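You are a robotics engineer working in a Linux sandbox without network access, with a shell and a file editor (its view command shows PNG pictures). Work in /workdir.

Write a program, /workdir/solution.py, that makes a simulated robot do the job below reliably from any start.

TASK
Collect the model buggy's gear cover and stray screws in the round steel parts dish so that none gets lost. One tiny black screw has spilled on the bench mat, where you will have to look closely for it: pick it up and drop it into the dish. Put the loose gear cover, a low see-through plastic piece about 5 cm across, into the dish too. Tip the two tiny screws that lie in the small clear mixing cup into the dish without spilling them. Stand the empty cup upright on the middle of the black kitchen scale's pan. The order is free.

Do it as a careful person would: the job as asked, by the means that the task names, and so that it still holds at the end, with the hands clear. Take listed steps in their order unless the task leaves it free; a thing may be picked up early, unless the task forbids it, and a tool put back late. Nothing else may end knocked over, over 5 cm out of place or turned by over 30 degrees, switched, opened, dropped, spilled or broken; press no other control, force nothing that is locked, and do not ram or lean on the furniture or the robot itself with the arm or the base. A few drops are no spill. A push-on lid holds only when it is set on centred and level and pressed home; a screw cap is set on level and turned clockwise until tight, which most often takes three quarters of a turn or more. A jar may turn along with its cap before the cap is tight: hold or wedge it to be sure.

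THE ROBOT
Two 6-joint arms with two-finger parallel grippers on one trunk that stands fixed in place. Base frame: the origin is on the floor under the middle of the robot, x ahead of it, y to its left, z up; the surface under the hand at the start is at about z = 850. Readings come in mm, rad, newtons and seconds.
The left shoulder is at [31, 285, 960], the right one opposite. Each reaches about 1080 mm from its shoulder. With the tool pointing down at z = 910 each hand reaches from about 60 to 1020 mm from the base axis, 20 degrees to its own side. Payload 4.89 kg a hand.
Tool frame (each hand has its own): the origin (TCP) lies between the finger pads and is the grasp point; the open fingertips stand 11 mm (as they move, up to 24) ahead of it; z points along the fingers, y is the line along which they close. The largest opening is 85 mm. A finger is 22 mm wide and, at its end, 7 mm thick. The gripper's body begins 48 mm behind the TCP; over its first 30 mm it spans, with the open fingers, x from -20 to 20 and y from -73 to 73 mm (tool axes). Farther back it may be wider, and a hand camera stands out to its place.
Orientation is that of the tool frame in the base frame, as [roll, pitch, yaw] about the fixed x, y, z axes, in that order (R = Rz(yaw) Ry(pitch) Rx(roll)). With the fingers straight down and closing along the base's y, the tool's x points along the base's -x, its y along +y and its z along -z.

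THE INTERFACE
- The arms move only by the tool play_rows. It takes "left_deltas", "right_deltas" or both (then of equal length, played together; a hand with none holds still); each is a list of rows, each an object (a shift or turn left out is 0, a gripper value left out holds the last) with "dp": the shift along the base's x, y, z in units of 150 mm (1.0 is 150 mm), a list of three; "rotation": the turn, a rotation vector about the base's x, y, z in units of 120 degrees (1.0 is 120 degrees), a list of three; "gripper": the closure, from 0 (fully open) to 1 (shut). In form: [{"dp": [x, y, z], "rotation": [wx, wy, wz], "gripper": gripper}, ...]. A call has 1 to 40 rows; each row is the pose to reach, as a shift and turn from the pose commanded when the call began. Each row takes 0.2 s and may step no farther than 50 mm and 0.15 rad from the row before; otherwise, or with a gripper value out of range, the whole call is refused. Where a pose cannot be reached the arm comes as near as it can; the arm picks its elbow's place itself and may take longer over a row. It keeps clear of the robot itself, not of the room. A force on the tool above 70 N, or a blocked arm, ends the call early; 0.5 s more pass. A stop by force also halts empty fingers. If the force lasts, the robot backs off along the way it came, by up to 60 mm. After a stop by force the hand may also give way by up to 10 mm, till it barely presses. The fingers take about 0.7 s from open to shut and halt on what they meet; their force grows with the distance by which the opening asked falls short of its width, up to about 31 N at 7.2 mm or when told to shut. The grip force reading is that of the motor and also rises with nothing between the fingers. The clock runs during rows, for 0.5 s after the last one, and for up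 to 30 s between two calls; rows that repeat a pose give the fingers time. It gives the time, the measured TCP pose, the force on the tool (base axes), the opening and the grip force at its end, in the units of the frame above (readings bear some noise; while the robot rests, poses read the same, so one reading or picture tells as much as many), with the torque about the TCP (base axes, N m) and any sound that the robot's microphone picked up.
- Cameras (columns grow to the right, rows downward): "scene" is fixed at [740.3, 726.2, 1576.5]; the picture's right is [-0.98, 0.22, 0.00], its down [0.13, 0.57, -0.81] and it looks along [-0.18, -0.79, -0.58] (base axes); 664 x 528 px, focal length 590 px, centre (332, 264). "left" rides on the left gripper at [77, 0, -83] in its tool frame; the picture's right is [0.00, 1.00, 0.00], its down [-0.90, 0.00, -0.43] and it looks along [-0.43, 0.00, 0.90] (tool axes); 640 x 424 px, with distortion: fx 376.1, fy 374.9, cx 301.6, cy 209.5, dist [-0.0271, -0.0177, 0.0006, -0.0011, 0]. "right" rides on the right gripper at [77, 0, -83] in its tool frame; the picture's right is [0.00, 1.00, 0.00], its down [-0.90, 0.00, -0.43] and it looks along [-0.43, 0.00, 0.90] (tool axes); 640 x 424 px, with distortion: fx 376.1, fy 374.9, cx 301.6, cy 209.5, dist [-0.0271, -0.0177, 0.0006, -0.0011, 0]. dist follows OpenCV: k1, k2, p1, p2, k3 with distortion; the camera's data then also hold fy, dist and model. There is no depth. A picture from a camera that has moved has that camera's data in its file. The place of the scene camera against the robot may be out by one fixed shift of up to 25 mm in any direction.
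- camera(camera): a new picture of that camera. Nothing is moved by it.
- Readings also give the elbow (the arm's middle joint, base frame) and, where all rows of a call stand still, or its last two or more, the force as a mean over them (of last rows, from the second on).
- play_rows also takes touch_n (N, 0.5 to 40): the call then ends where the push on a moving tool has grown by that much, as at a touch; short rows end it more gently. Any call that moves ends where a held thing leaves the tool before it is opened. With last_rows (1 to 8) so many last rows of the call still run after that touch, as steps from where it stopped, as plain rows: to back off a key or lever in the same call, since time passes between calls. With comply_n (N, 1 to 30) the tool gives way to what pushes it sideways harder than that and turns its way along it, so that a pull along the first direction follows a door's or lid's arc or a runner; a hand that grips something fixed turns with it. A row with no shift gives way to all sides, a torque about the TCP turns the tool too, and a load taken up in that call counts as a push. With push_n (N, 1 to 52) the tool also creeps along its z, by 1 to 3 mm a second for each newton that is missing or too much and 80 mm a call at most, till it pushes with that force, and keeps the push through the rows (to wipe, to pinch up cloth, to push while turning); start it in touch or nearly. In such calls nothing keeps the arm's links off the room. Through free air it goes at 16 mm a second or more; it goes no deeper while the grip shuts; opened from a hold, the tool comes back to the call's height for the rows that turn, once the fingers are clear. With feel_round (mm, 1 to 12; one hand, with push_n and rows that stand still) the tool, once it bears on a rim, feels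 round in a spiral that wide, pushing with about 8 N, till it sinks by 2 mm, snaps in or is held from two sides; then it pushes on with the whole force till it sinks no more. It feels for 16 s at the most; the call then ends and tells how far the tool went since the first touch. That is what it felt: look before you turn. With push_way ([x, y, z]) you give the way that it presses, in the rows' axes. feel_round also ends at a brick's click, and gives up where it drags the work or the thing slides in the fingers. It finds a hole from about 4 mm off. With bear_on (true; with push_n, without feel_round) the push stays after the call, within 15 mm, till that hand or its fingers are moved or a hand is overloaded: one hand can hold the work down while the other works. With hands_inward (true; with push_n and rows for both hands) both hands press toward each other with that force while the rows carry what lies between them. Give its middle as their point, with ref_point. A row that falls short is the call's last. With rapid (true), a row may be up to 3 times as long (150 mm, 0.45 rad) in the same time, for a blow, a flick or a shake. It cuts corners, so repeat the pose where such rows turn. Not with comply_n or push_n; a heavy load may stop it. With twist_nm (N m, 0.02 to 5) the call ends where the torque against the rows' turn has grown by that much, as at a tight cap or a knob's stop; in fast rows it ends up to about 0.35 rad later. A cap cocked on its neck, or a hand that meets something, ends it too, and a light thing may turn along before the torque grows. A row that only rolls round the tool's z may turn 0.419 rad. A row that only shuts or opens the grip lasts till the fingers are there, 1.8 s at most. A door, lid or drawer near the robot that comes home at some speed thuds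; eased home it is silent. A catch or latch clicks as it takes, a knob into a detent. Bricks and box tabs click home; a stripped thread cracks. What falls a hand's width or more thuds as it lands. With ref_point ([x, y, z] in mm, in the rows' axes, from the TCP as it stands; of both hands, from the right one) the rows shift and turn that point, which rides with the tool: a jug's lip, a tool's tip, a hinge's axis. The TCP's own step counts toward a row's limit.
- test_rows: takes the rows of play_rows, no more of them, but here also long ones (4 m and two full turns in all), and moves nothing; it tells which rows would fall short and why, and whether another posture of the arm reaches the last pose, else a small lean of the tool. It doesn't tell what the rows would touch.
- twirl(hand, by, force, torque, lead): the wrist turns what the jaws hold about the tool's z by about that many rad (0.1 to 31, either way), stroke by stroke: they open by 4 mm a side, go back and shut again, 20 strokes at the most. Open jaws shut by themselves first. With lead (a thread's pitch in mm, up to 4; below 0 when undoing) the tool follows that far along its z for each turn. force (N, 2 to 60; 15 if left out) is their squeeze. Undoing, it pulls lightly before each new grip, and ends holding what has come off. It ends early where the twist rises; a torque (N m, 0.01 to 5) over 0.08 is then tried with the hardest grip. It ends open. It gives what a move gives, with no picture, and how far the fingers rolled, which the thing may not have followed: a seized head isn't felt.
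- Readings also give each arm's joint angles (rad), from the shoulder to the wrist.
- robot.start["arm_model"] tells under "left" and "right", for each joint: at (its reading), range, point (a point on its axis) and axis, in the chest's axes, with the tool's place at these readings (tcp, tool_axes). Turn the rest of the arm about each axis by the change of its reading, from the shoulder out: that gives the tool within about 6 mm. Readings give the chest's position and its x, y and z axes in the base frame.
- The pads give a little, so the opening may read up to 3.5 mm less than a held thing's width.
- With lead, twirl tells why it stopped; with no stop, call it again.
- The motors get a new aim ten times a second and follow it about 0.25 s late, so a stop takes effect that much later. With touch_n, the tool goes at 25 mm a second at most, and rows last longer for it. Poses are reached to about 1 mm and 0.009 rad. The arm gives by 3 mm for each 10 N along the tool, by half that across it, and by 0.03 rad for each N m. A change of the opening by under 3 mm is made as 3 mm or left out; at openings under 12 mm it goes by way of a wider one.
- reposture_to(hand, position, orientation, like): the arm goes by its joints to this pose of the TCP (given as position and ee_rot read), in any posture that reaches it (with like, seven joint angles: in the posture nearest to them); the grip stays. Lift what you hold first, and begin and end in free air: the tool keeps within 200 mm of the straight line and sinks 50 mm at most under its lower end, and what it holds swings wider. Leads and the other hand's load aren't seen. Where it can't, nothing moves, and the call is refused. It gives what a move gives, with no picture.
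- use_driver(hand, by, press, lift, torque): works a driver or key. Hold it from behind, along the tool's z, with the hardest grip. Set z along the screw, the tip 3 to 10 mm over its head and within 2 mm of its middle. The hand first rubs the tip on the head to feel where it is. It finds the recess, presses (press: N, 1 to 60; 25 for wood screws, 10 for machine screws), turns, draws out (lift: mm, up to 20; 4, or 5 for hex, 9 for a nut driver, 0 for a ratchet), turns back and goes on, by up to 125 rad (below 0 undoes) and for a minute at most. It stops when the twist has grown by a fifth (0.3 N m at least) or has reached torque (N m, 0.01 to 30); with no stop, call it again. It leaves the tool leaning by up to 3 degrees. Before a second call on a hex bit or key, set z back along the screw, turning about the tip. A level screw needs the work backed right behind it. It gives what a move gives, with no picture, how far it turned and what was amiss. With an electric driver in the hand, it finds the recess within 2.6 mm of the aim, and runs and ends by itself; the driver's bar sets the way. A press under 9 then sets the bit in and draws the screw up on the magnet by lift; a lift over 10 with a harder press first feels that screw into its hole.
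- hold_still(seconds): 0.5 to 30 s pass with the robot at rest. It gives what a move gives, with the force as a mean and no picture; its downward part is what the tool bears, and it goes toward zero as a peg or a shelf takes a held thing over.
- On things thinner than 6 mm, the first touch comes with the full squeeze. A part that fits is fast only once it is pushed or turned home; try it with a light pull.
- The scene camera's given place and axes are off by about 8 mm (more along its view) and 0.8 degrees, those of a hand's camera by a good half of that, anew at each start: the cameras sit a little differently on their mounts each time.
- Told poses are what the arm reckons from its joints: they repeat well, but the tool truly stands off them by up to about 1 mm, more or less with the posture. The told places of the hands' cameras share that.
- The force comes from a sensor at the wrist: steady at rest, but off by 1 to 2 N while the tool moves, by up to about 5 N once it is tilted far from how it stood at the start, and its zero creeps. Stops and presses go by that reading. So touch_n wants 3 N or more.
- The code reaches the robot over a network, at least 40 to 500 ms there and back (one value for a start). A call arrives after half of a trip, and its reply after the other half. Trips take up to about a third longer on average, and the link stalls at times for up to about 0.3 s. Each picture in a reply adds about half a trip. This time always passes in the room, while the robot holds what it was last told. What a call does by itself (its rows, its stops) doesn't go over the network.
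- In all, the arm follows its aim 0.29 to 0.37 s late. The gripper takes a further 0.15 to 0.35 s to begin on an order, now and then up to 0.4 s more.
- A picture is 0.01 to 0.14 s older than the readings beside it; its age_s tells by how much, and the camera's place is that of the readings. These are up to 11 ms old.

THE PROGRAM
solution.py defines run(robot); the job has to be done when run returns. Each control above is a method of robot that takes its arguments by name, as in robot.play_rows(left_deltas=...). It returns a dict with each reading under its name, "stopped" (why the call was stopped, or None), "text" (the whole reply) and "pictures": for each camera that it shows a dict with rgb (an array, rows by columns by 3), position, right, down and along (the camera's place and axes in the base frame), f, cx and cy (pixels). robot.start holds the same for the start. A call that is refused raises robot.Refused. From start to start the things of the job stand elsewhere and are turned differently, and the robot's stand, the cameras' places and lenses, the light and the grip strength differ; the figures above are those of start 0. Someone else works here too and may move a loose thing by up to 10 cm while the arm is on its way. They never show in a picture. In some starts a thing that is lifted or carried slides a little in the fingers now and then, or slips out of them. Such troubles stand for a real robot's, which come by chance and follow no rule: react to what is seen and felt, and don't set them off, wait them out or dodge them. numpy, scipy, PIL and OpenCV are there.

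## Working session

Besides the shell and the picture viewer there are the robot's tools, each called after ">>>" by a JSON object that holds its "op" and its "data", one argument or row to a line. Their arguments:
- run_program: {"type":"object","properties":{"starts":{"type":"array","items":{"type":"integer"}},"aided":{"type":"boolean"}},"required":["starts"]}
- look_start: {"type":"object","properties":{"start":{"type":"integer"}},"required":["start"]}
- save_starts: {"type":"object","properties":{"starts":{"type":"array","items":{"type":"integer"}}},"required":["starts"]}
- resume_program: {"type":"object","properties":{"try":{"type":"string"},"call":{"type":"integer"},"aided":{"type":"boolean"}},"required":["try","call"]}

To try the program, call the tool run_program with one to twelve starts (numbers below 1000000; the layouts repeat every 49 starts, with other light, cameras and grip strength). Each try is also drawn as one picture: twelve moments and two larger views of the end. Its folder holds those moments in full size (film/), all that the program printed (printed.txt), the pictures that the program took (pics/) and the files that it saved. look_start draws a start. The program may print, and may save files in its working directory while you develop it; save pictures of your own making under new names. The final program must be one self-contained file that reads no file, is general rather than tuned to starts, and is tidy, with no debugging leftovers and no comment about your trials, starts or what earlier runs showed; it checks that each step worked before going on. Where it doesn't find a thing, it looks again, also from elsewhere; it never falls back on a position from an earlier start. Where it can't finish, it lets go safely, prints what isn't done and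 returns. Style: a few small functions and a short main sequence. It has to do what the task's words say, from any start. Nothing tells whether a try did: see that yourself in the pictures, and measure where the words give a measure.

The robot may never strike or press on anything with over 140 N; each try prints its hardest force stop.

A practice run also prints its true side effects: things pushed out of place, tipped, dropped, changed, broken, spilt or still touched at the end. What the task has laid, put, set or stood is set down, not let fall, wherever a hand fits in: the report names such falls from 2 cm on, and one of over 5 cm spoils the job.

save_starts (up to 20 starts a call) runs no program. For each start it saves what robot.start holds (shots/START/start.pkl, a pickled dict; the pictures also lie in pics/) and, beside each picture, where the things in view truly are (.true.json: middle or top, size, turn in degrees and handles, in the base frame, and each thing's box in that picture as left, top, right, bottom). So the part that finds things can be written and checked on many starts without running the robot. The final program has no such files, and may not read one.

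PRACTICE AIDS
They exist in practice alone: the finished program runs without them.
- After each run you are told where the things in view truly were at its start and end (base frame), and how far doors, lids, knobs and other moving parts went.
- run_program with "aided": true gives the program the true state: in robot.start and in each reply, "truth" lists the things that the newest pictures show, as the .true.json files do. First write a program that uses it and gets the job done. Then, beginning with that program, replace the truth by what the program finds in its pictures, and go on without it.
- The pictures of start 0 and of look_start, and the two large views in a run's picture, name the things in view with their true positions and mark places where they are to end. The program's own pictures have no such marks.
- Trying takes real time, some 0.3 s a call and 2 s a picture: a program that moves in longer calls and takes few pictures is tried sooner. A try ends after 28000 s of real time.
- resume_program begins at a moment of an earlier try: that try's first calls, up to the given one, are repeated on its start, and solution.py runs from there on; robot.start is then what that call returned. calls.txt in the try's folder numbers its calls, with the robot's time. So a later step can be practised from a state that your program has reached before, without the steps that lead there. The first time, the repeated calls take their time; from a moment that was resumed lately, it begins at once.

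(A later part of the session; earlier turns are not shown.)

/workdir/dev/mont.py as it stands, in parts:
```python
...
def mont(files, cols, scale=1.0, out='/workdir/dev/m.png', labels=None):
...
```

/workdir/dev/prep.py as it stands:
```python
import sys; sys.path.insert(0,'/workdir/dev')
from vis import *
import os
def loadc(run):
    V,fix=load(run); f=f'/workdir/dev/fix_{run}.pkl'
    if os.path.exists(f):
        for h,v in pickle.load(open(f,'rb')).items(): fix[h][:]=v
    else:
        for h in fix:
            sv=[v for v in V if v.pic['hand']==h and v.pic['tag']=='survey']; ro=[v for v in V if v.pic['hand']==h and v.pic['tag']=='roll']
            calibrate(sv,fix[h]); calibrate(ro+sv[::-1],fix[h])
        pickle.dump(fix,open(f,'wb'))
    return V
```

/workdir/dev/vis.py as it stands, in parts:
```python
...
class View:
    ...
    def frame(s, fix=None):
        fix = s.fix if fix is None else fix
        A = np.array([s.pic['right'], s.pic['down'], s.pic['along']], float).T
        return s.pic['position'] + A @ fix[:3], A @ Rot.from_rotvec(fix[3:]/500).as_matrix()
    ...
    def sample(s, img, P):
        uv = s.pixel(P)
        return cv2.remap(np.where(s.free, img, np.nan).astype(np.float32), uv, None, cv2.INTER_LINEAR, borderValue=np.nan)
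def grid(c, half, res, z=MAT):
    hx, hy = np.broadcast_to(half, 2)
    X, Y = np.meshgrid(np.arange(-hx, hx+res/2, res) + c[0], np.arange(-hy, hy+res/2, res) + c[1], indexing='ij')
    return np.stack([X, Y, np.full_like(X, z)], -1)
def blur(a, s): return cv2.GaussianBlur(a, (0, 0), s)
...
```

View /workdir/dev/m.png

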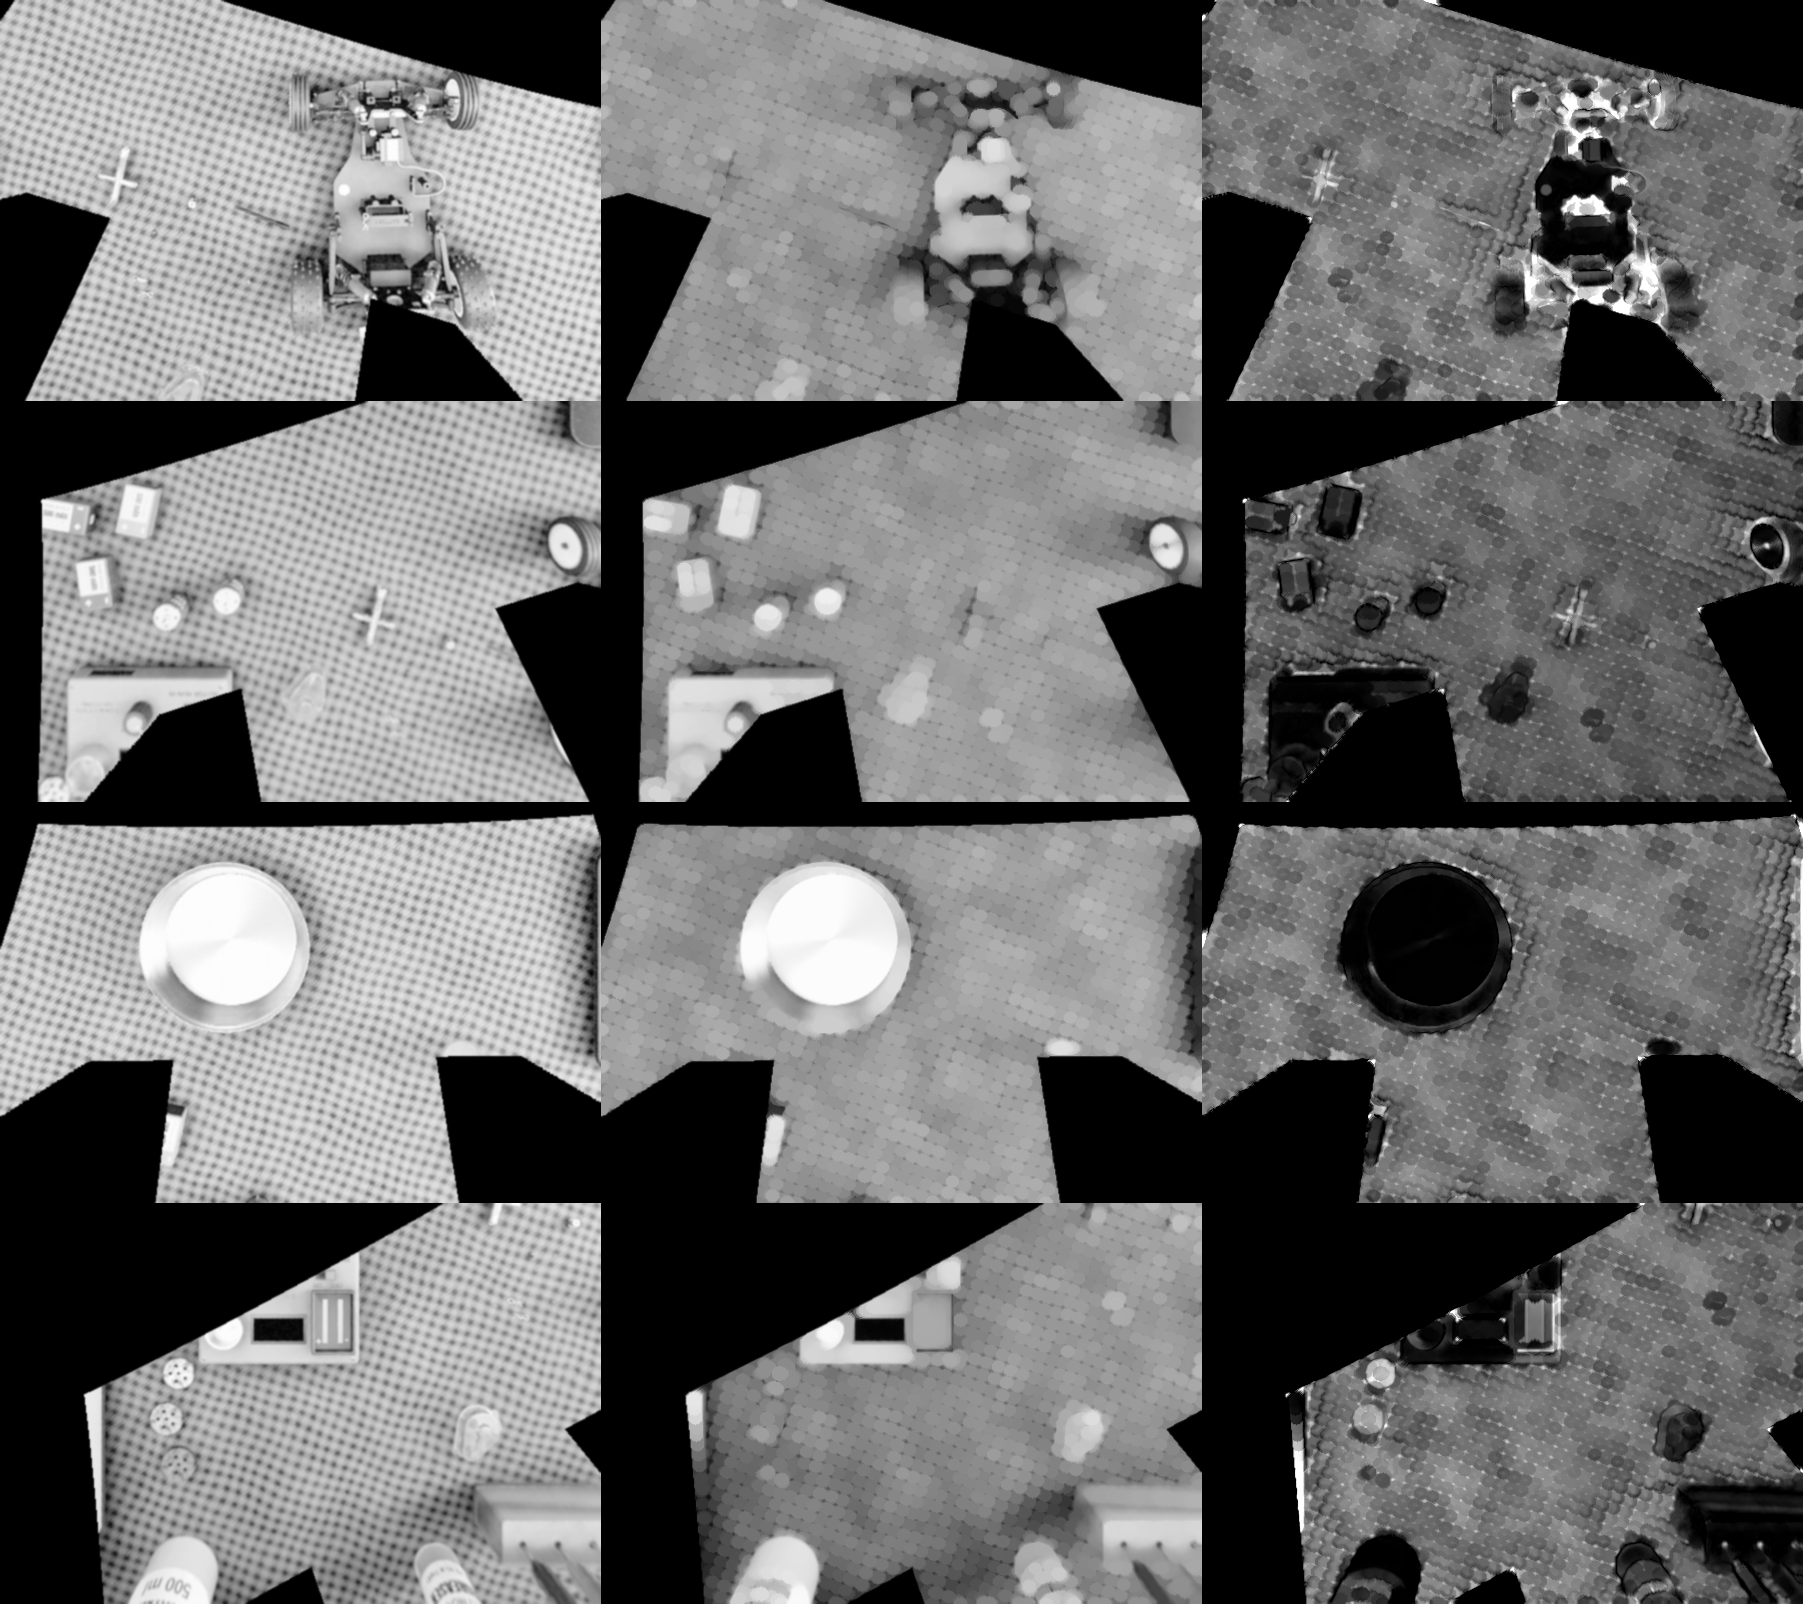

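```bash
cd /workdir; python3 - <<'E'
import sys; sys.path.insert(0,'dev')
from prep import *; from mont import mont
ims=[]
f=lambda x,a,b:(255*np.clip((np.nan_to_num(x)-a)/(b-a),0,1)).astype(np.uint8)
V=loadc('007_start3'); 
v=[v for v in V if v.pic['tag']=='scan'][4]; o,A=v.frame(); res=0.4
P=grid(o[:2]+[70,20],(100,150),res); a=np.log(v.sample(v.grey,P)+10); ok=np.isfinite(a); a=np.where(ok,a,np.nanmean(a)).astype(np.float32); a-=blur(a,10/res)
F=np.abs(np.fft.fftshift(np.fft.fft2(a*np.outer(np.hanning(a.shape[0]),np.hanning(a.shape[1])),(1024,1024))))
ims=[f(a,-1,1),f(np.log(blur(F,1)),2,8)[256:768,256:768]]
pk=(F==ndi.maximum_filter(F,15))&(F>150)
for i,j in np.argwhere(pk):
    if i>=512: print((np.array([i,j])-512)/1024/res, F[i,j].round())
mont(ims,2,1.3)
E
```

```text
[ 0.00976562 -0.20263672] 199.0
[ 0.01708984 -0.18310547] 228.0
[0.02197266 0.22460938] 168.0
[0.02685547 0.08056641] 7621.0
[ 0.02929688 -0.00488281] 1089.0
[ 0.05126953 -0.15380859] 179.0
[ 0.05371094 -0.10742188] 1717.0
[0.05859375 0.16357422] 625.0
[ 0.08056641 -0.02685547] 7859.0
[0.08789062 0.24414062] 289.0
[ 0.09033203 -0.07080078] 261.0
[0.09033203 0.29296875] 194.0
[0.10009766 0.10498047] 204.0
[ 0.10498047 -0.10742188] 179.0
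[0.10986328 0.05371094] 1956.0
[ 0.11962891 -0.20996094] 166.0
[0.11962891 0.31738281] 154.0
[ 0.12451172 -0.12695312] 236.0
[0.13427734 0.13427734] 196.0
[ 0.14160156 -0.10253906] 155.0
[0.14648438 0.10742188] 186.0
[0.14648438 0.18554688] 188.0
[ 0.14892578 -0.00732422] 362.0
[0.15625    0.20751953] 169.0
[ 0.16113281 -0.05615234] 760.0
[ 0.17089844 -0.63476562] 378.0
[0.17089844 0.12695312] 184.0
[0.17089844 0.26611328] 2696.0
[ 0.17333984 -0.00976562] 321.0
[0.17822266 0.10253906] 186.0
[0.18798828 0.02685547] 281.0
[0.19287109 0.21972656] 174.0
[ 0.20019531 -0.55175781] 175.0
[0.20019531 0.07568359] 252.0
[0.20019531 0.12451172] 235.0
[0.20019531 0.34667969] 597.0
[ 0.22460938 -0.12451172] 158.0
[0.22460938 0.15869141] 2834.0
[ 0.22705078 -0.09277344] 291.0
[0.22705078 0.01953125] 225.0
[0.22705078 0.06835938] 206.0
[ 0.23681641 -0.05126953] 168.0
[ 0.24658203 -0.02197266] 191.0
[0.24902344 0.08056641] 202.0
[ 0.25146484 -0.66162109] 203.0
[0.25146484 0.00488281] 153.0
[0.25390625 0.23925781] 2306.0
[ 0.25878906 -0.08544922] 262.0
[ 0.27832031 -0.58105469] 324.0
[0.28076172 0.31982422] 1296.0
[0.28564453 0.36865234] 213.0
[0.30517578 0.12939453] 710.0
[0.30761719 0.40039062] 260.0
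[ 0.31005859 -0.1171875 ] 297.0
[0.33203125 0.20996094] 1322.0
[ 0.34179688 -0.36865234] 320.0
[ 0.34667969 -0.13427734] 290.0
[ 0.39550781 -0.47607422] 328.0
[0.39550781 0.42236328] 458.0
[ 0.40039062 -0.15136719] 219.0
[0.41259766 0.17578125] 268.0
[0.44921875 0.31494141] 293.0
[ 0.45166016 -0.31494141] 248.0
[ 0.48339844 -0.18554688] 263.0
[ 0.50292969 -0.42236328] 226.0
[0.50537109 0.47607422] 263.0
[ 0.56640625 -0.20996094] 489.0
[ 0.61767578 -0.31982422] 190.0
[ 0.64941406 -0.23681641] 186.0
[ 0.67626953 -0.15625   ] 249.0
```

View /workdir/dev/m.png

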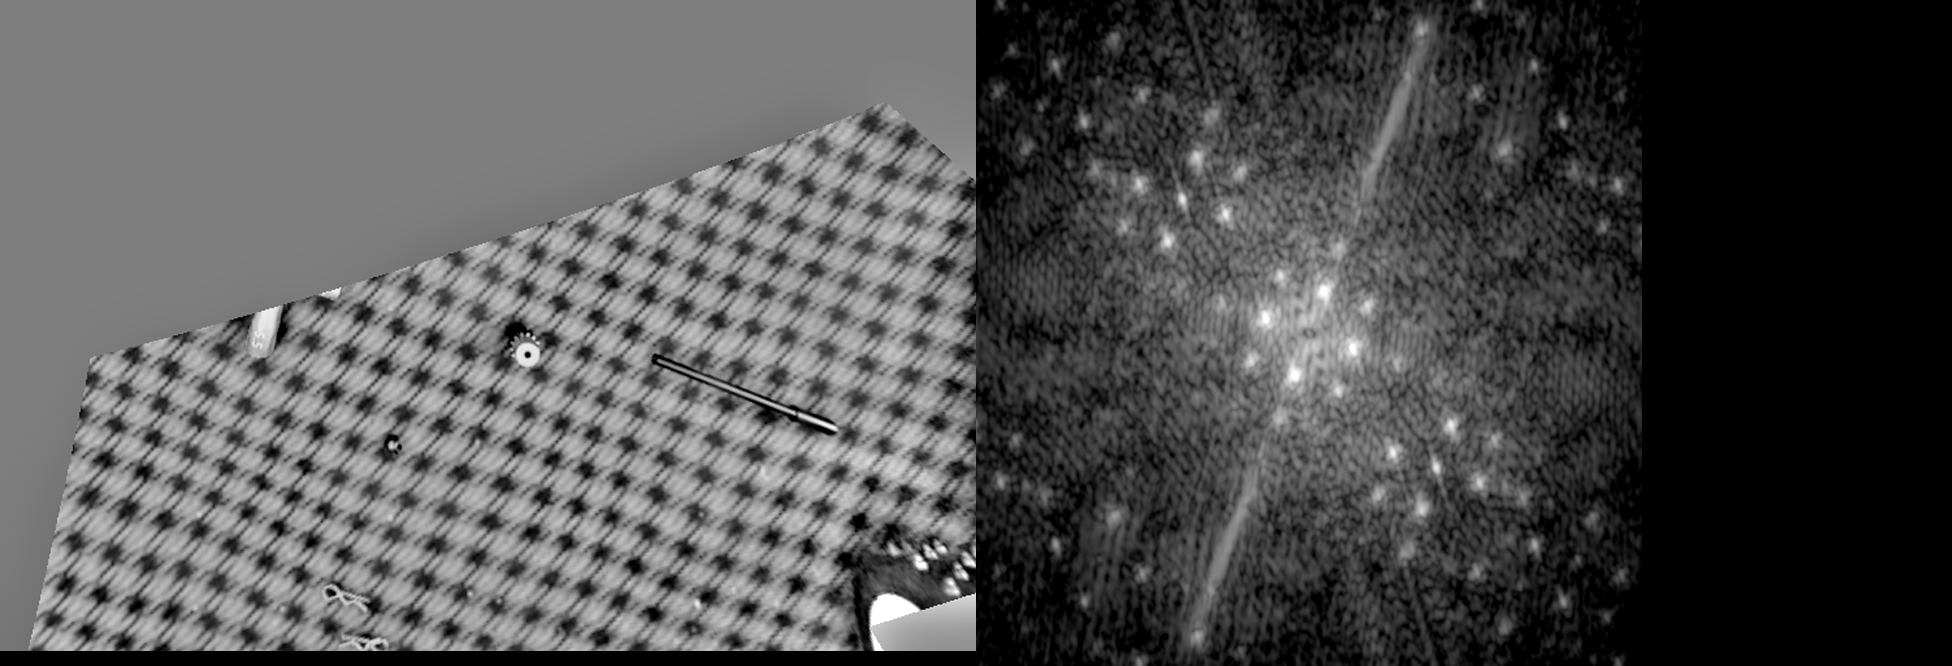

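```bash
cd /workdir; cat >> dev/prep.py <<'E'
f8=lambda x,a,b:(255*np.clip((np.nan_to_num(x)-a)/(b-a),0,1)).astype(np.uint8)
def relief(v,P,res,off=10):
    a=np.log(v.sample(v.grey,P)+off); ok=np.isfinite(a); a=np.nan_to_num(a); w=ok.astype(np.float32)
    return (a-blur(a,6/res)/(blur(w,6/res)+1e-6))*w, ok
def residual(v,P,res,off=20):
    a,ok=relief(v,P,res,off)
    F=np.fft.fft2(a); n=np.array(a.shape)*res
    Pw=np.abs(np.fft.fft2(np.clip(a,-.6,.6)))**2
    M=ndi.gaussian_filter(Pw,0.008*n,mode='wrap')
    B=np.exp(ndi.gaussian_filter(np.log(M),0.05*n,mode='wrap'))
    return np.fft.ifft2(F*np.minimum(1,1.5*B/M)).real.astype(np.float32),ok
E
python3 - <<'E'
import sys; sys.path.insert(0,'dev')
from prep import *; from mont import mont
ims=[]
for s in (2,4,6):
    V=loadc(f'007_start{s}'); 
    v=[v for v in V if v.pic['tag']=='scan'][4]; o,A=v.frame(); res=0.5
    P=grid(o[:2]+[70,20],(100,150),res); t=time.time(); r,ok=residual(v,P,res); print(time.time()-t)
    a,_=relief(v,P,res,20)
    E=np.sqrt(blur(r*r,1.3/res)); m=np.median(E[ok]); print(m)
    ims+=[f8(a,-1,1),f8(r,-.4,.4),f8(E/m,0,8)]
mont(ims,3)
E
```

```text
0.08860492706298828
0.054288138
0.07493472099304199
0.06092598
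0.07697582244873047
0.059277512
```

View /workdir/dev/m.png

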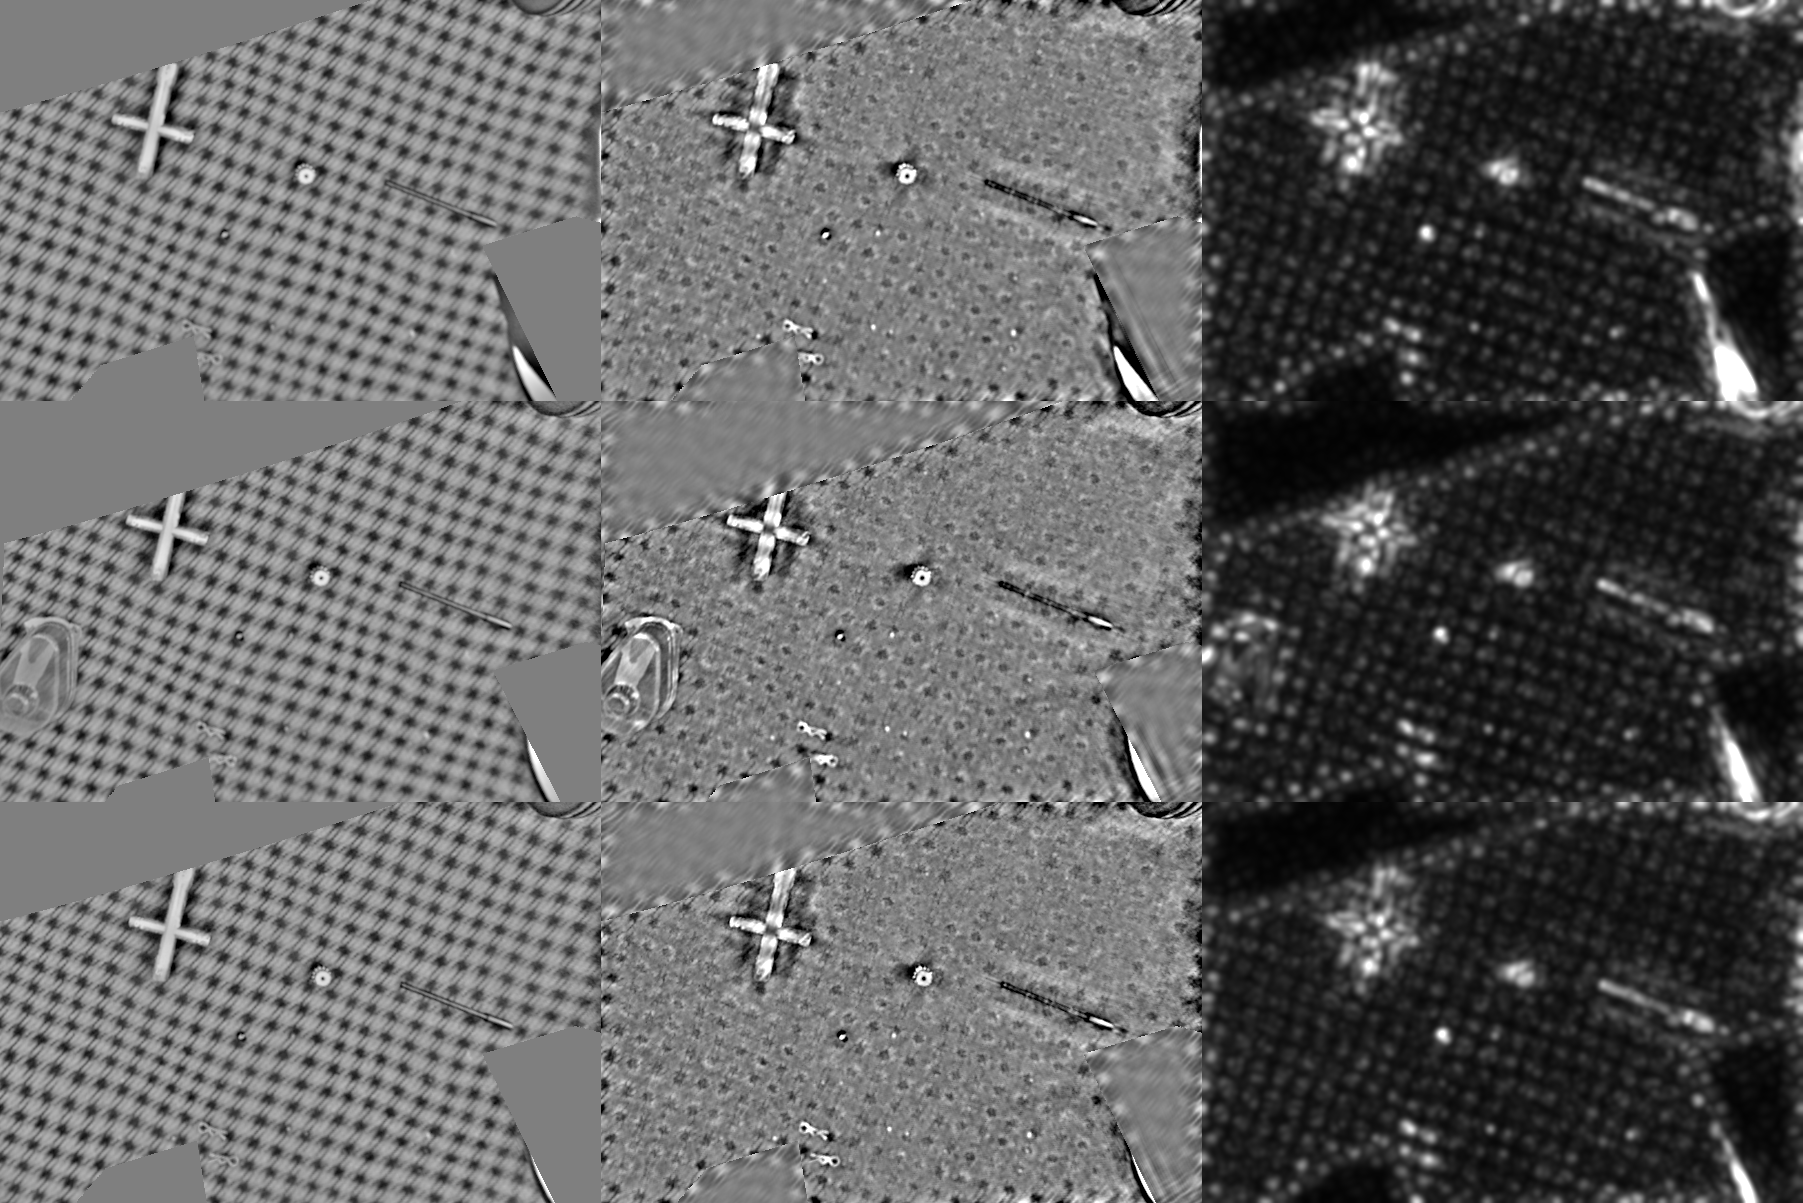

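```bash
cd /workdir; ls; ls dev runs; cat dev/collect.py
```

```text
dev
pics
runs
shots
solution.py
start0
dev:
base.py
collect.py
fix_007_start1.pkl
fix_007_start2.pkl
fix_007_start3.pkl
fix_007_start4.pkl
fix_007_start6.pkl
geo.py
m.png
mont.py
prep.py
show.py
vis.py

runs:
002_start0
003_start0
004_start0
005_start1
005_start2
005_start3
006_start0
007_start1
007_start2
007_start3
007_start4
007_start5
007_start6
import pickle
import numpy as np
from scipy.spatial.transform import Rotation as Rot
MAT = 850.
def axes(h, lean): return Rot.from_euler('yz', [-lean, h]).as_matrix() @ np.diag([-1., 1., -1.])
def unit(a): return np.array([np.cos(a), np.sin(a)])
class Hand:
    def __init__(s, robot, name):
        s.robot, s.name = robot, name; s.side = 1 if name == 'left' else -1
        s.base = np.array([60., 420.*s.side]); s.read(robot.start)
    def read(s, r):
        s.r = r; s.R = Rot.from_euler('xyz', r[s.name+'_ee_rot']).as_matrix()
        h = np.arctan2(-s.R[0, 1], s.R[1, 1])
        s.pose = np.r_[r[s.name+'_position'], h, np.arctan2(s.R[:2, 2] @ unit(h), -s.R[2, 2])]
        s.width = r[s.name+'_grip_width']
    def move(s, pose, width=None, step=45, turn=0.13, rest=1, **kw):
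        d = np.asarray(pose, float) - s.pose
        n = int(np.clip(np.ceil(max(np.linalg.norm(d[:3])/step, np.linalg.norm(d[3:])/turn)), 1, 40-rest))
        rows = []
        for k in list(range(1, n+1)) + [n]*rest:
            q = s.pose + d*k/n
            rows.append({'dp': list(d[:3]*k/n/150), 'rotation': list(Rot.from_matrix(axes(*q[3:]) @ s.R.T).as_rotvec()/np.radians(120))})
            if width is not None: rows[-1]['gripper'] = float(np.clip(1-width/85.2, 0, 1))
        r = s.robot.play_rows(**{s.name+'_deltas': rows}, **kw); s.read(r)
        if r['stopped'] and not ('touch_n' in kw and 'as was asked' in r['stopped']): print('STOP', r['time_s'], s.pose.round(1), r['stopped'])
        elif not r['stopped'] and np.linalg.norm(s.pose[:3]-pose[:3]) > 4: print('SHORT', s.name, np.round(pose, 2), s.pose.round(2))
        for k in r:
            if 'sound' in k or 'heard' in k: print('SOUND', r['time_s'], r[k])
        return r['stopped']
    def by(s, d, **kw): return s.move(s.pose + np.r_[d, 0, 0], **kw)
    def stretch(s, q):
        z = axes(*q[3:])[:, 2]; W = np.asarray(q[:3], float) - 242*z
        d = W[:2] - s.base; rho = np.linalg.norm(d)
        a = np.arctan2(d[1], d[0]) + s.side*np.arcsin(min(127/rho, 1))
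        g = np.arctan2(z[:2] @ unit(a), -z[2])
        return np.hypot(np.sqrt(max(rho**2-127**2, 1)) - 100*np.cos(g), W[2] - 100*np.sin(g) - 960)
    def radial(s, p): return np.arctan2(p[1]-s.base[1], p[0]-s.base[0])
    def leaned(s, p, h, least=0):
        for lean in np.radians(np.arange(least, 45, 1.)):
            if s.stretch([*p, h, lean]) < 806: break
        return np.r_[p, h, lean]

def run(robot):
    L, A = Hand(robot, 'left'), Hand(robot, 'right')
    log = []; T = {t['name']: t for t in robot.start['truth']}
    def look(arm, tag):
        r2 = robot.camera(camera=arm.name); pic = dict(r2['pictures'][arm.name])
        pic.update(pose=arm.pose.copy(), R=arm.R.copy(), tag=tag, hand=arm.name, truth=r2['truth'], width=arm.width)
        for t in r2['truth']:
            o = T.get(t['name'])
            if o and 'centre' in t and t['name'] in ('motor screw', 'clear gear cover', 'mixing cup', 'steel parts dish', 'kitchen scale', 'cross wrench', 'pinion gear') and t['name'] not in mine and np.linalg.norm(np.subtract(o['centre'], t['centre'])) > 4:
                print('MOVED', t['name'], o['centre'], o['yaw'], t['centre'], t['yaw'], 'seen at', tag, len(log), arm.pose[:3].round())
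            T[t['name']] = t
        log.append(pic)
    mine = set()
    def at(n): return np.array(T[n].get('centre', T[n].get('top')))
    def rel(n, arm): return (arm.R.T @ (at(n) - arm.pose[:3])).round(0), T[n]['tilt'], arm.width
    def park(a): a.move([*a.pose[:2], max(a.pose[2], 1050), *a.pose[3:]]); a.move([260, 540*a.side, 1200, 0, 0], width=85)
    def nadir(a, p, z, tag):
        a.move([*a.pose[:2], max(a.pose[2], 1000), *a.pose[3:]])
        a.move(a.leaned([p[0]+45, p[1], z], 0, -15)); look(a, tag)
    try:
        park(L)
        for a in (L, A):
            for x, y, h in ((400, 400, 0), (560, 400, .3), (720, 400, 0), (860, 380, -.3), (850, 130, -.5), (720, 130, -.3), (560, 130, 0), (400, 130, -.3)):
                a.move(a.leaned([x, y*a.side, 1130], h*a.side)); look(a, 'survey')
            for z, h in ((1000, -.9), (1000, -.6), (1000, -.3), (1000, .3), (1000, .9)):
                a.move([520, 200*a.side, z, h*a.side, 0]); look(a, 'roll')
            park(a)
        sx, sy = at('kitchen scale pan')[:2] - [18, 0]
        for x, y in ((60, -400), (190, -400), (320, -400), (400, -300), (320, -200), (190, -200)):
            A.move(A.leaned([sx+x, sy+y, 965], 0.3)); look(A, 'scan')
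        for n, z in (('kitchen scale pan', 1080), ('steel parts dish', 1000), ('mixing cup', 975)):
            nadir(A, at(n), z, n.split()[-1])
        dish = at('steel parts dish')
        # screw
        c = at('motor screw'); h = A.radial(c)
        A.move(A.leaned([c[0]-60, c[1], 1000], h))
        for dh, z in ((-.5, 925), (.5, 925), (0, 905)):
            A.move(A.leaned([*(c[:2] + 10*unit(h+dh)), z], h+dh)); look(A, 'screw')
        c = at('motor screw'); q = A.leaned([c[0], c[1], 880], h)
        q[:3] = np.r_[c[:2], 851] - axes(*q[3:]) @ [min(7, 60*q[4]), 0, 24.3]
        A.move(q + [0, 0, 8, 0, 0], width=18); A.by([0, 0, -14], step=1.5, touch_n=3); mine.add('motor screw')
        A.by([0, 0, .3], width=0, rest=3); w0 = A.width
        A.move(A.pose + [*(-20*unit(h)), 50, 0, 0], step=15); look(A, 'lift'); w1 = A.width
        A.move([*A.pose[:2], 1000, *A.pose[3:]]); nadir(A, dish, 1000, 'dish+screw'); dish = at('steel parts dish')
        A.move([*dish[:2], 905, 0, 0]); A.by([0, 0, -12], step=5); print('screw lean', np.degrees(q[4]).round(), w0, w1, A.width)
        A.by([0, 0, 0], width=18, rest=2); A.by([0, 0, 60], width=18); A.by([0, 0, 0], width=85); nadir(A, dish, 1000, 'dish1')
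        # cup
        nadir(A, at('mixing cup'), 975, 'cup'); c = at('mixing cup'); al = np.radians(50)
        hs = np.radians([0, 15, -15, 30, -30, -45, -60, -75])
        h = next((h for h in hs if np.linalg.norm(c[:2] - 85*unit(h) - dish[:2]) > 150), hs[-1])
        z = axes(h, al)[:, 2]; q = np.r_[np.r_[c[:2], 887] - 3*z, h, al]
        A.move(q + [0, 0, 110, 0, 0], width=70); A.move(q - np.r_[60*z, 0, 0]); look(A, 'precup')
        q[:2] += at('mixing cup')[:2] - c[:2]
        A.move(q, step=15); mine.add('mixing cup'); A.by([0, 0, 0], width=38, rest=4); look(A, 'cupshut'); r0 = rel('mixing cup', A)
        A.by([0, 0, 60], step=20); look(A, 'cuplift'); r1 = rel('mixing cup', A)
        h = A.radial(dish) - np.pi/2
        A.move([*(dish[:2] - 15*unit(h)), 950, h, al], step=30); look(A, 'cupover')
        A.move([*(dish[:2] + 20*unit(h)), 1000, h, 0], step=30); look(A, 'dish+cup'); dish = at('steel parts dish')
        A.move([*(dish[:2] - 15*unit(h)), 926, h, al - np.radians(90)], step=20, turn=0.1); look(A, 'th90'); r2 = rel('mixing cup', A)
        A.move([*A.pose[:4], al - np.radians(123)], turn=0.05, rest=6); look(A, 'th123')
        A.move([*A.pose[:2], 950, h, al]); look(A, 'back'); r3 = rel('mixing cup', A)
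        g = at('kitchen scale pan'); h = 0.3; z = axes(h, al)[:, 2]; q = np.r_[g + [0, 0, 37] - 3*z, h, al]
        A.move(q + [0, 0, 45, 0, 0], step=30); look(A, 'overpan'); A.move(q + [0, 0, 10, 0, 0], step=20); A.by([0, 0, -20], step=1.5, touch_n=3); look(A, 'set')
        print('cup', *r0, '|', *r1, '|', *r2, '|', *r3, '|', *rel('mixing cup', A))
        A.by([0, 0, 0], width=70, rest=3); A.by(-60*z, step=20); A.by([0, 0, 50], width=85)
        nadir(A, g, 990, 'cup on pan'); nadir(A, dish, 1000, 'dish3')
        # cover
        c = at('clear gear cover')
        a = min((L, A), key=lambda a: max(np.linalg.norm(c[:2]-a.base), np.linalg.norm(dish[:2]-a.base)))
        if a is L: park(A)
        h = a.radial(c); a.move(a.leaned([*(c[:2] - 80*unit(h)), 1050], h))
        for dh, z, b in ((-.4, 985, 20), (.4, 985, 20), (0, 965, 15)):
            a.move(a.leaned([*(c[:2] - b*unit(h+dh)), z], h+dh, 10)); look(a, 'cover')
        c = at('clear gear cover'); q = a.leaned([c[0], c[1], 885], h); z = axes(*q[3:])[:, 2]
        q[:3] = np.r_[c[:2], 852 + 11*np.sin(q[4])] - 22.5*z
        a.move(q - np.r_[60*z, 0, 0], width=64); look(a, 'precover')
        s = a.move(q, step=5, touch_n=4); mine.add('clear gear cover'); a.by([0, 0, 0], width=25, rest=4); look(a, 'covershut'); r0 = rel('clear gear cover', a)
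        a.by(-110*z, step=20); look(a, 'coverlift'); r1 = rel('clear gear cover', a)
        h = a.radial(dish)
        a.move([*(dish[:2] + 10*unit(h)), 1000, h, q[4]], step=30); look(a, 'dish+cover'); dish = at('steel parts dish')
        z = axes(h, q[4])[:, 2]; a.move([*(dish[:2] - 16*z[:2]), q[2] + 26, h, q[4]], step=20); a.by([0, 0, -20], step=1.5, touch_n=3); look(a, 'coverset')
        print('cover', a.name, np.degrees(q[4]).round(), 'touch' if s else '', *r0, '|', *r1, '|', *rel('clear gear cover', a))
        a.by([0, 0, 0], width=a.width+12, rest=3); a.by([0, 0, 90], step=20); a.by([0, 0, 0], width=85); nadir(a, dish, 1000, 'dish4')
    finally:
        pickle.dump(log, open('scan.pkl', 'wb'))
```

```bash
cd /workdir; cat dev/vis.py; cat dev/prep.py; cat dev/mont.py; cat dev/show.py
```

```text
import pickle, numpy as np, cv2, time
from scipy.optimize import least_squares
from scipy.spatial.transform import Rotation as Rot
from scipy import ndimage as ndi
MAT = 850.0
class View:
    def __init__(s, pic, fix):
        s.pic, s.fix = pic, fix
        s.K = np.array([[pic['f'], 0, pic['cx']], [0, pic['fy'], pic['cy']], [0, 0, 1]])
        s.dist = np.array(pic['dist'], float)
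        s.grey = pic['rgb'].astype(np.float32).mean(2)
        v, u = np.indices(s.grey.shape)
        gap = 1.55*pic['width'] - 12
        s.free = ~((v > 240) & (np.abs(u - 305) > gap) & (np.abs(u - 305) < gap + 75 + 1.6*(v - 240)))
    def frame(s, fix=None):
        fix = s.fix if fix is None else fix
        A = np.array([s.pic['right'], s.pic['down'], s.pic['along']], float).T
        return s.pic['position'] + A @ fix[:3], A @ Rot.from_rotvec(fix[3:]/500).as_matrix()
    def pixel(s, P):
        o, A = s.frame(); d = (P - o) @ A
        z = np.maximum(d[..., 2], 1); x, y = np.clip(d[..., 0]/z, -1.5, 1.5), np.clip(d[..., 1]/z, -1, 1)
        k1, k2, p1, p2, k3 = s.dist; r2 = x*x + y*y; g = 1 + r2*(k1 + r2*(k2 + r2*k3))
        u = x*g + 2*p1*x*y + p2*(r2 + 2*x*x); v = y*g + p1*(r2 + 2*y*y) + 2*p2*x*y
        return np.stack([u*s.K[0, 0] + s.K[0, 2], v*s.K[1, 1] + s.K[1, 2]], -1).astype(np.float32)
    def sample(s, img, P):
        uv = s.pixel(P)
        return cv2.remap(np.where(s.free, img, np.nan).astype(np.float32), uv, None, cv2.INTER_LINEAR, borderValue=np.nan)
def grid(c, half, res, z=MAT):
    hx, hy = np.broadcast_to(half, 2)
    X, Y = np.meshgrid(np.arange(-hx, hx+res/2, res) + c[0], np.arange(-hy, hy+res/2, res) + c[1], indexing='ij')
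    return np.stack([X, Y, np.full_like(X, z)], -1)
def blur(a, s): return cv2.GaussianBlur(a, (0, 0), s)
def weave(view, P, res):
    a = np.log(view.sample(view.grey, P) + 10); ok = np.isfinite(a); a = np.where(ok, a, np.nanmean(a) if ok.any() else 0).astype(np.float32)
    return np.clip(128 + 150*(blur(a, 1/res) - blur(a, 5/res)), 0, 255).astype(np.uint8), ok
def calibrate(views, fix, verbose=False):
    for span in (1, 1, 3):
        pairs = []
        for i, a in enumerate(views):
            for b in views[i+1:i+1+span]:
                o, A = a.frame(); P = grid(o[:2] + 100*A[:2, 2]/.43, 280, 1.0)
                (ia, oka), (ib, okb) = weave(a, P, 1), weave(b, P, 1)
                ok = ndi.minimum_filter(oka & okb, 35)
                p = np.argwhere(ok[::20, ::20])[:, ::-1].astype(np.float32)*20
                if len(p) < 10: continue
                q, st, err = cv2.calcOpticalFlowPyrLK(ia, ib, p, None, winSize=(31, 31), maxLevel=0)
                good = (st[:, 0] > 0) & (err[:, 0] < 14)
                rays = []
                for v, k in ((a, p[good]), (b, q[good])):
                    o, A = v.frame(); rays.append((P[0, 0] + np.c_[k[:, ::-1], np.zeros(len(k))] - o) @ A)
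                pairs.append((a, b, *rays))
        def ground(v, rays, f):
            o, A = v.frame(f); d = rays @ A.T
            return o[:2] + d[:, :2]*(MAT - o[2])/d[:, 2:]
        def res(f): return np.concatenate([(ground(a, ra, f) - ground(b, rb, f)).ravel() for a, b, ra, rb in pairs] + [f*0.05])
        r0 = res(fix)
        sol = least_squares(res, fix, loss='cauchy', f_scale=0.5); fix[:] = sol.x
        if verbose: print('   ', len(pairs), len(r0)//2, np.median(np.abs(r0)).round(2), np.percentile(np.abs(sol.fun), [50, 90]).round(2), fix.round(1))
def load(run):
    log = pickle.load(open(f'/workdir/runs/{run}/scan.pkl', 'rb')); fix = {'left': np.zeros(6), 'right': np.zeros(6)}
    return [View(p, fix[p['hand']]) for p in log], fix
def truth(v, n):
    return next((t for t in v.pic['truth'] if t['name'] == n), None)
import sys; sys.path.insert(0,'/workdir/dev')
from vis import *
import os
def loadc(run):
    V,fix=load(run); f=f'/workdir/dev/fix_{run}.pkl'
    if os.path.exists(f):
        for h,v in pickle.load(open(f,'rb')).items(): fix[h][:]=v
    else:
        for h in fix:
            sv=[v for v in V if v.pic['hand']==h and v.pic['tag']=='survey']; ro=[v for v in V if v.pic['hand']==h and v.pic['tag']=='roll']
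            calibrate(sv,fix[h]); calibrate(ro+sv[::-1],fix[h])
        pickle.dump(fix,open(f,'wb'))
    return V
f8=lambda x,a,b:(255*np.clip((np.nan_to_num(x)-a)/(b-a),0,1)).astype(np.uint8)
def relief(v,P,res,off=10):
    a=np.log(v.sample(v.grey,P)+off); ok=np.isfinite(a); a=np.nan_to_num(a); w=ok.astype(np.float32)
    return (a-blur(a,6/res)/(blur(w,6/res)+1e-6))*w, ok
def residual(v,P,res,off=20):
    a,ok=relief(v,P,res,off)
    F=np.fft.fft2(a); n=np.array(a.shape)*res
    Pw=np.abs(np.fft.fft2(np.clip(a,-.6,.6)))**2
    M=ndi.gaussian_filter(Pw,0.008*n,mode='wrap')
    B=np.exp(ndi.gaussian_filter(np.log(M),0.05*n,mode='wrap'))
    return np.fft.ifft2(F*np.minimum(1,1.5*B/M)).real.astype(np.float32),ok
import sys, cv2, numpy as np
def mont(files, cols, scale=1.0, out='/workdir/dev/m.png', labels=None):
    ims=[]
    for i,f in enumerate(files):
        im=cv2.imread(f) if isinstance(f,str) else f.copy()
        if im.ndim==2: im=cv2.cvtColor(im,cv2.COLOR_GRAY2BGR)
        if scale!=1: im=cv2.resize(im,None,fx=scale,fy=scale,interpolation=cv2.INTER_AREA if scale<1 else cv2.INTER_CUBIC)
        l=labels[i] if labels else (f[-34:] if isinstance(f,str) else '')
        cv2.putText(im,str(l),(3,14),0,0.45,(0,255,255),1)
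        ims.append(im)
    h=max(i.shape[0] for i in ims); w=max(i.shape[1] for i in ims)
    rows=(len(ims)+cols-1)//cols
    M=np.zeros((rows*h,cols*w,3),np.uint8)
    for k,im in enumerate(ims):
        M[(k//cols)*h:(k//cols)*h+im.shape[0],(k%cols)*w:(k%cols)*w+im.shape[1]]=im
    cv2.imwrite(out,M)
if __name__=='__main__':
    mont(sys.argv[4:],int(sys.argv[2]),float(sys.argv[3]),sys.argv[1])
import sys,pickle; sys.path.insert(0,'/workdir/dev')
from mont import mont
sel=[]
for r in sys.argv[1].split(','):
    a=pickle.load(open('runs/'+r+'/scan.pkl','rb'))
    sel+=[(r,p) for p in a if p['tag'] in sys.argv[4:]]
mont([p['rgb'][...,::-1] for r,p in sel],int(sys.argv[2]),float(sys.argv[3]),labels=[r+' '+p['tag'] for r,p in sel])
```

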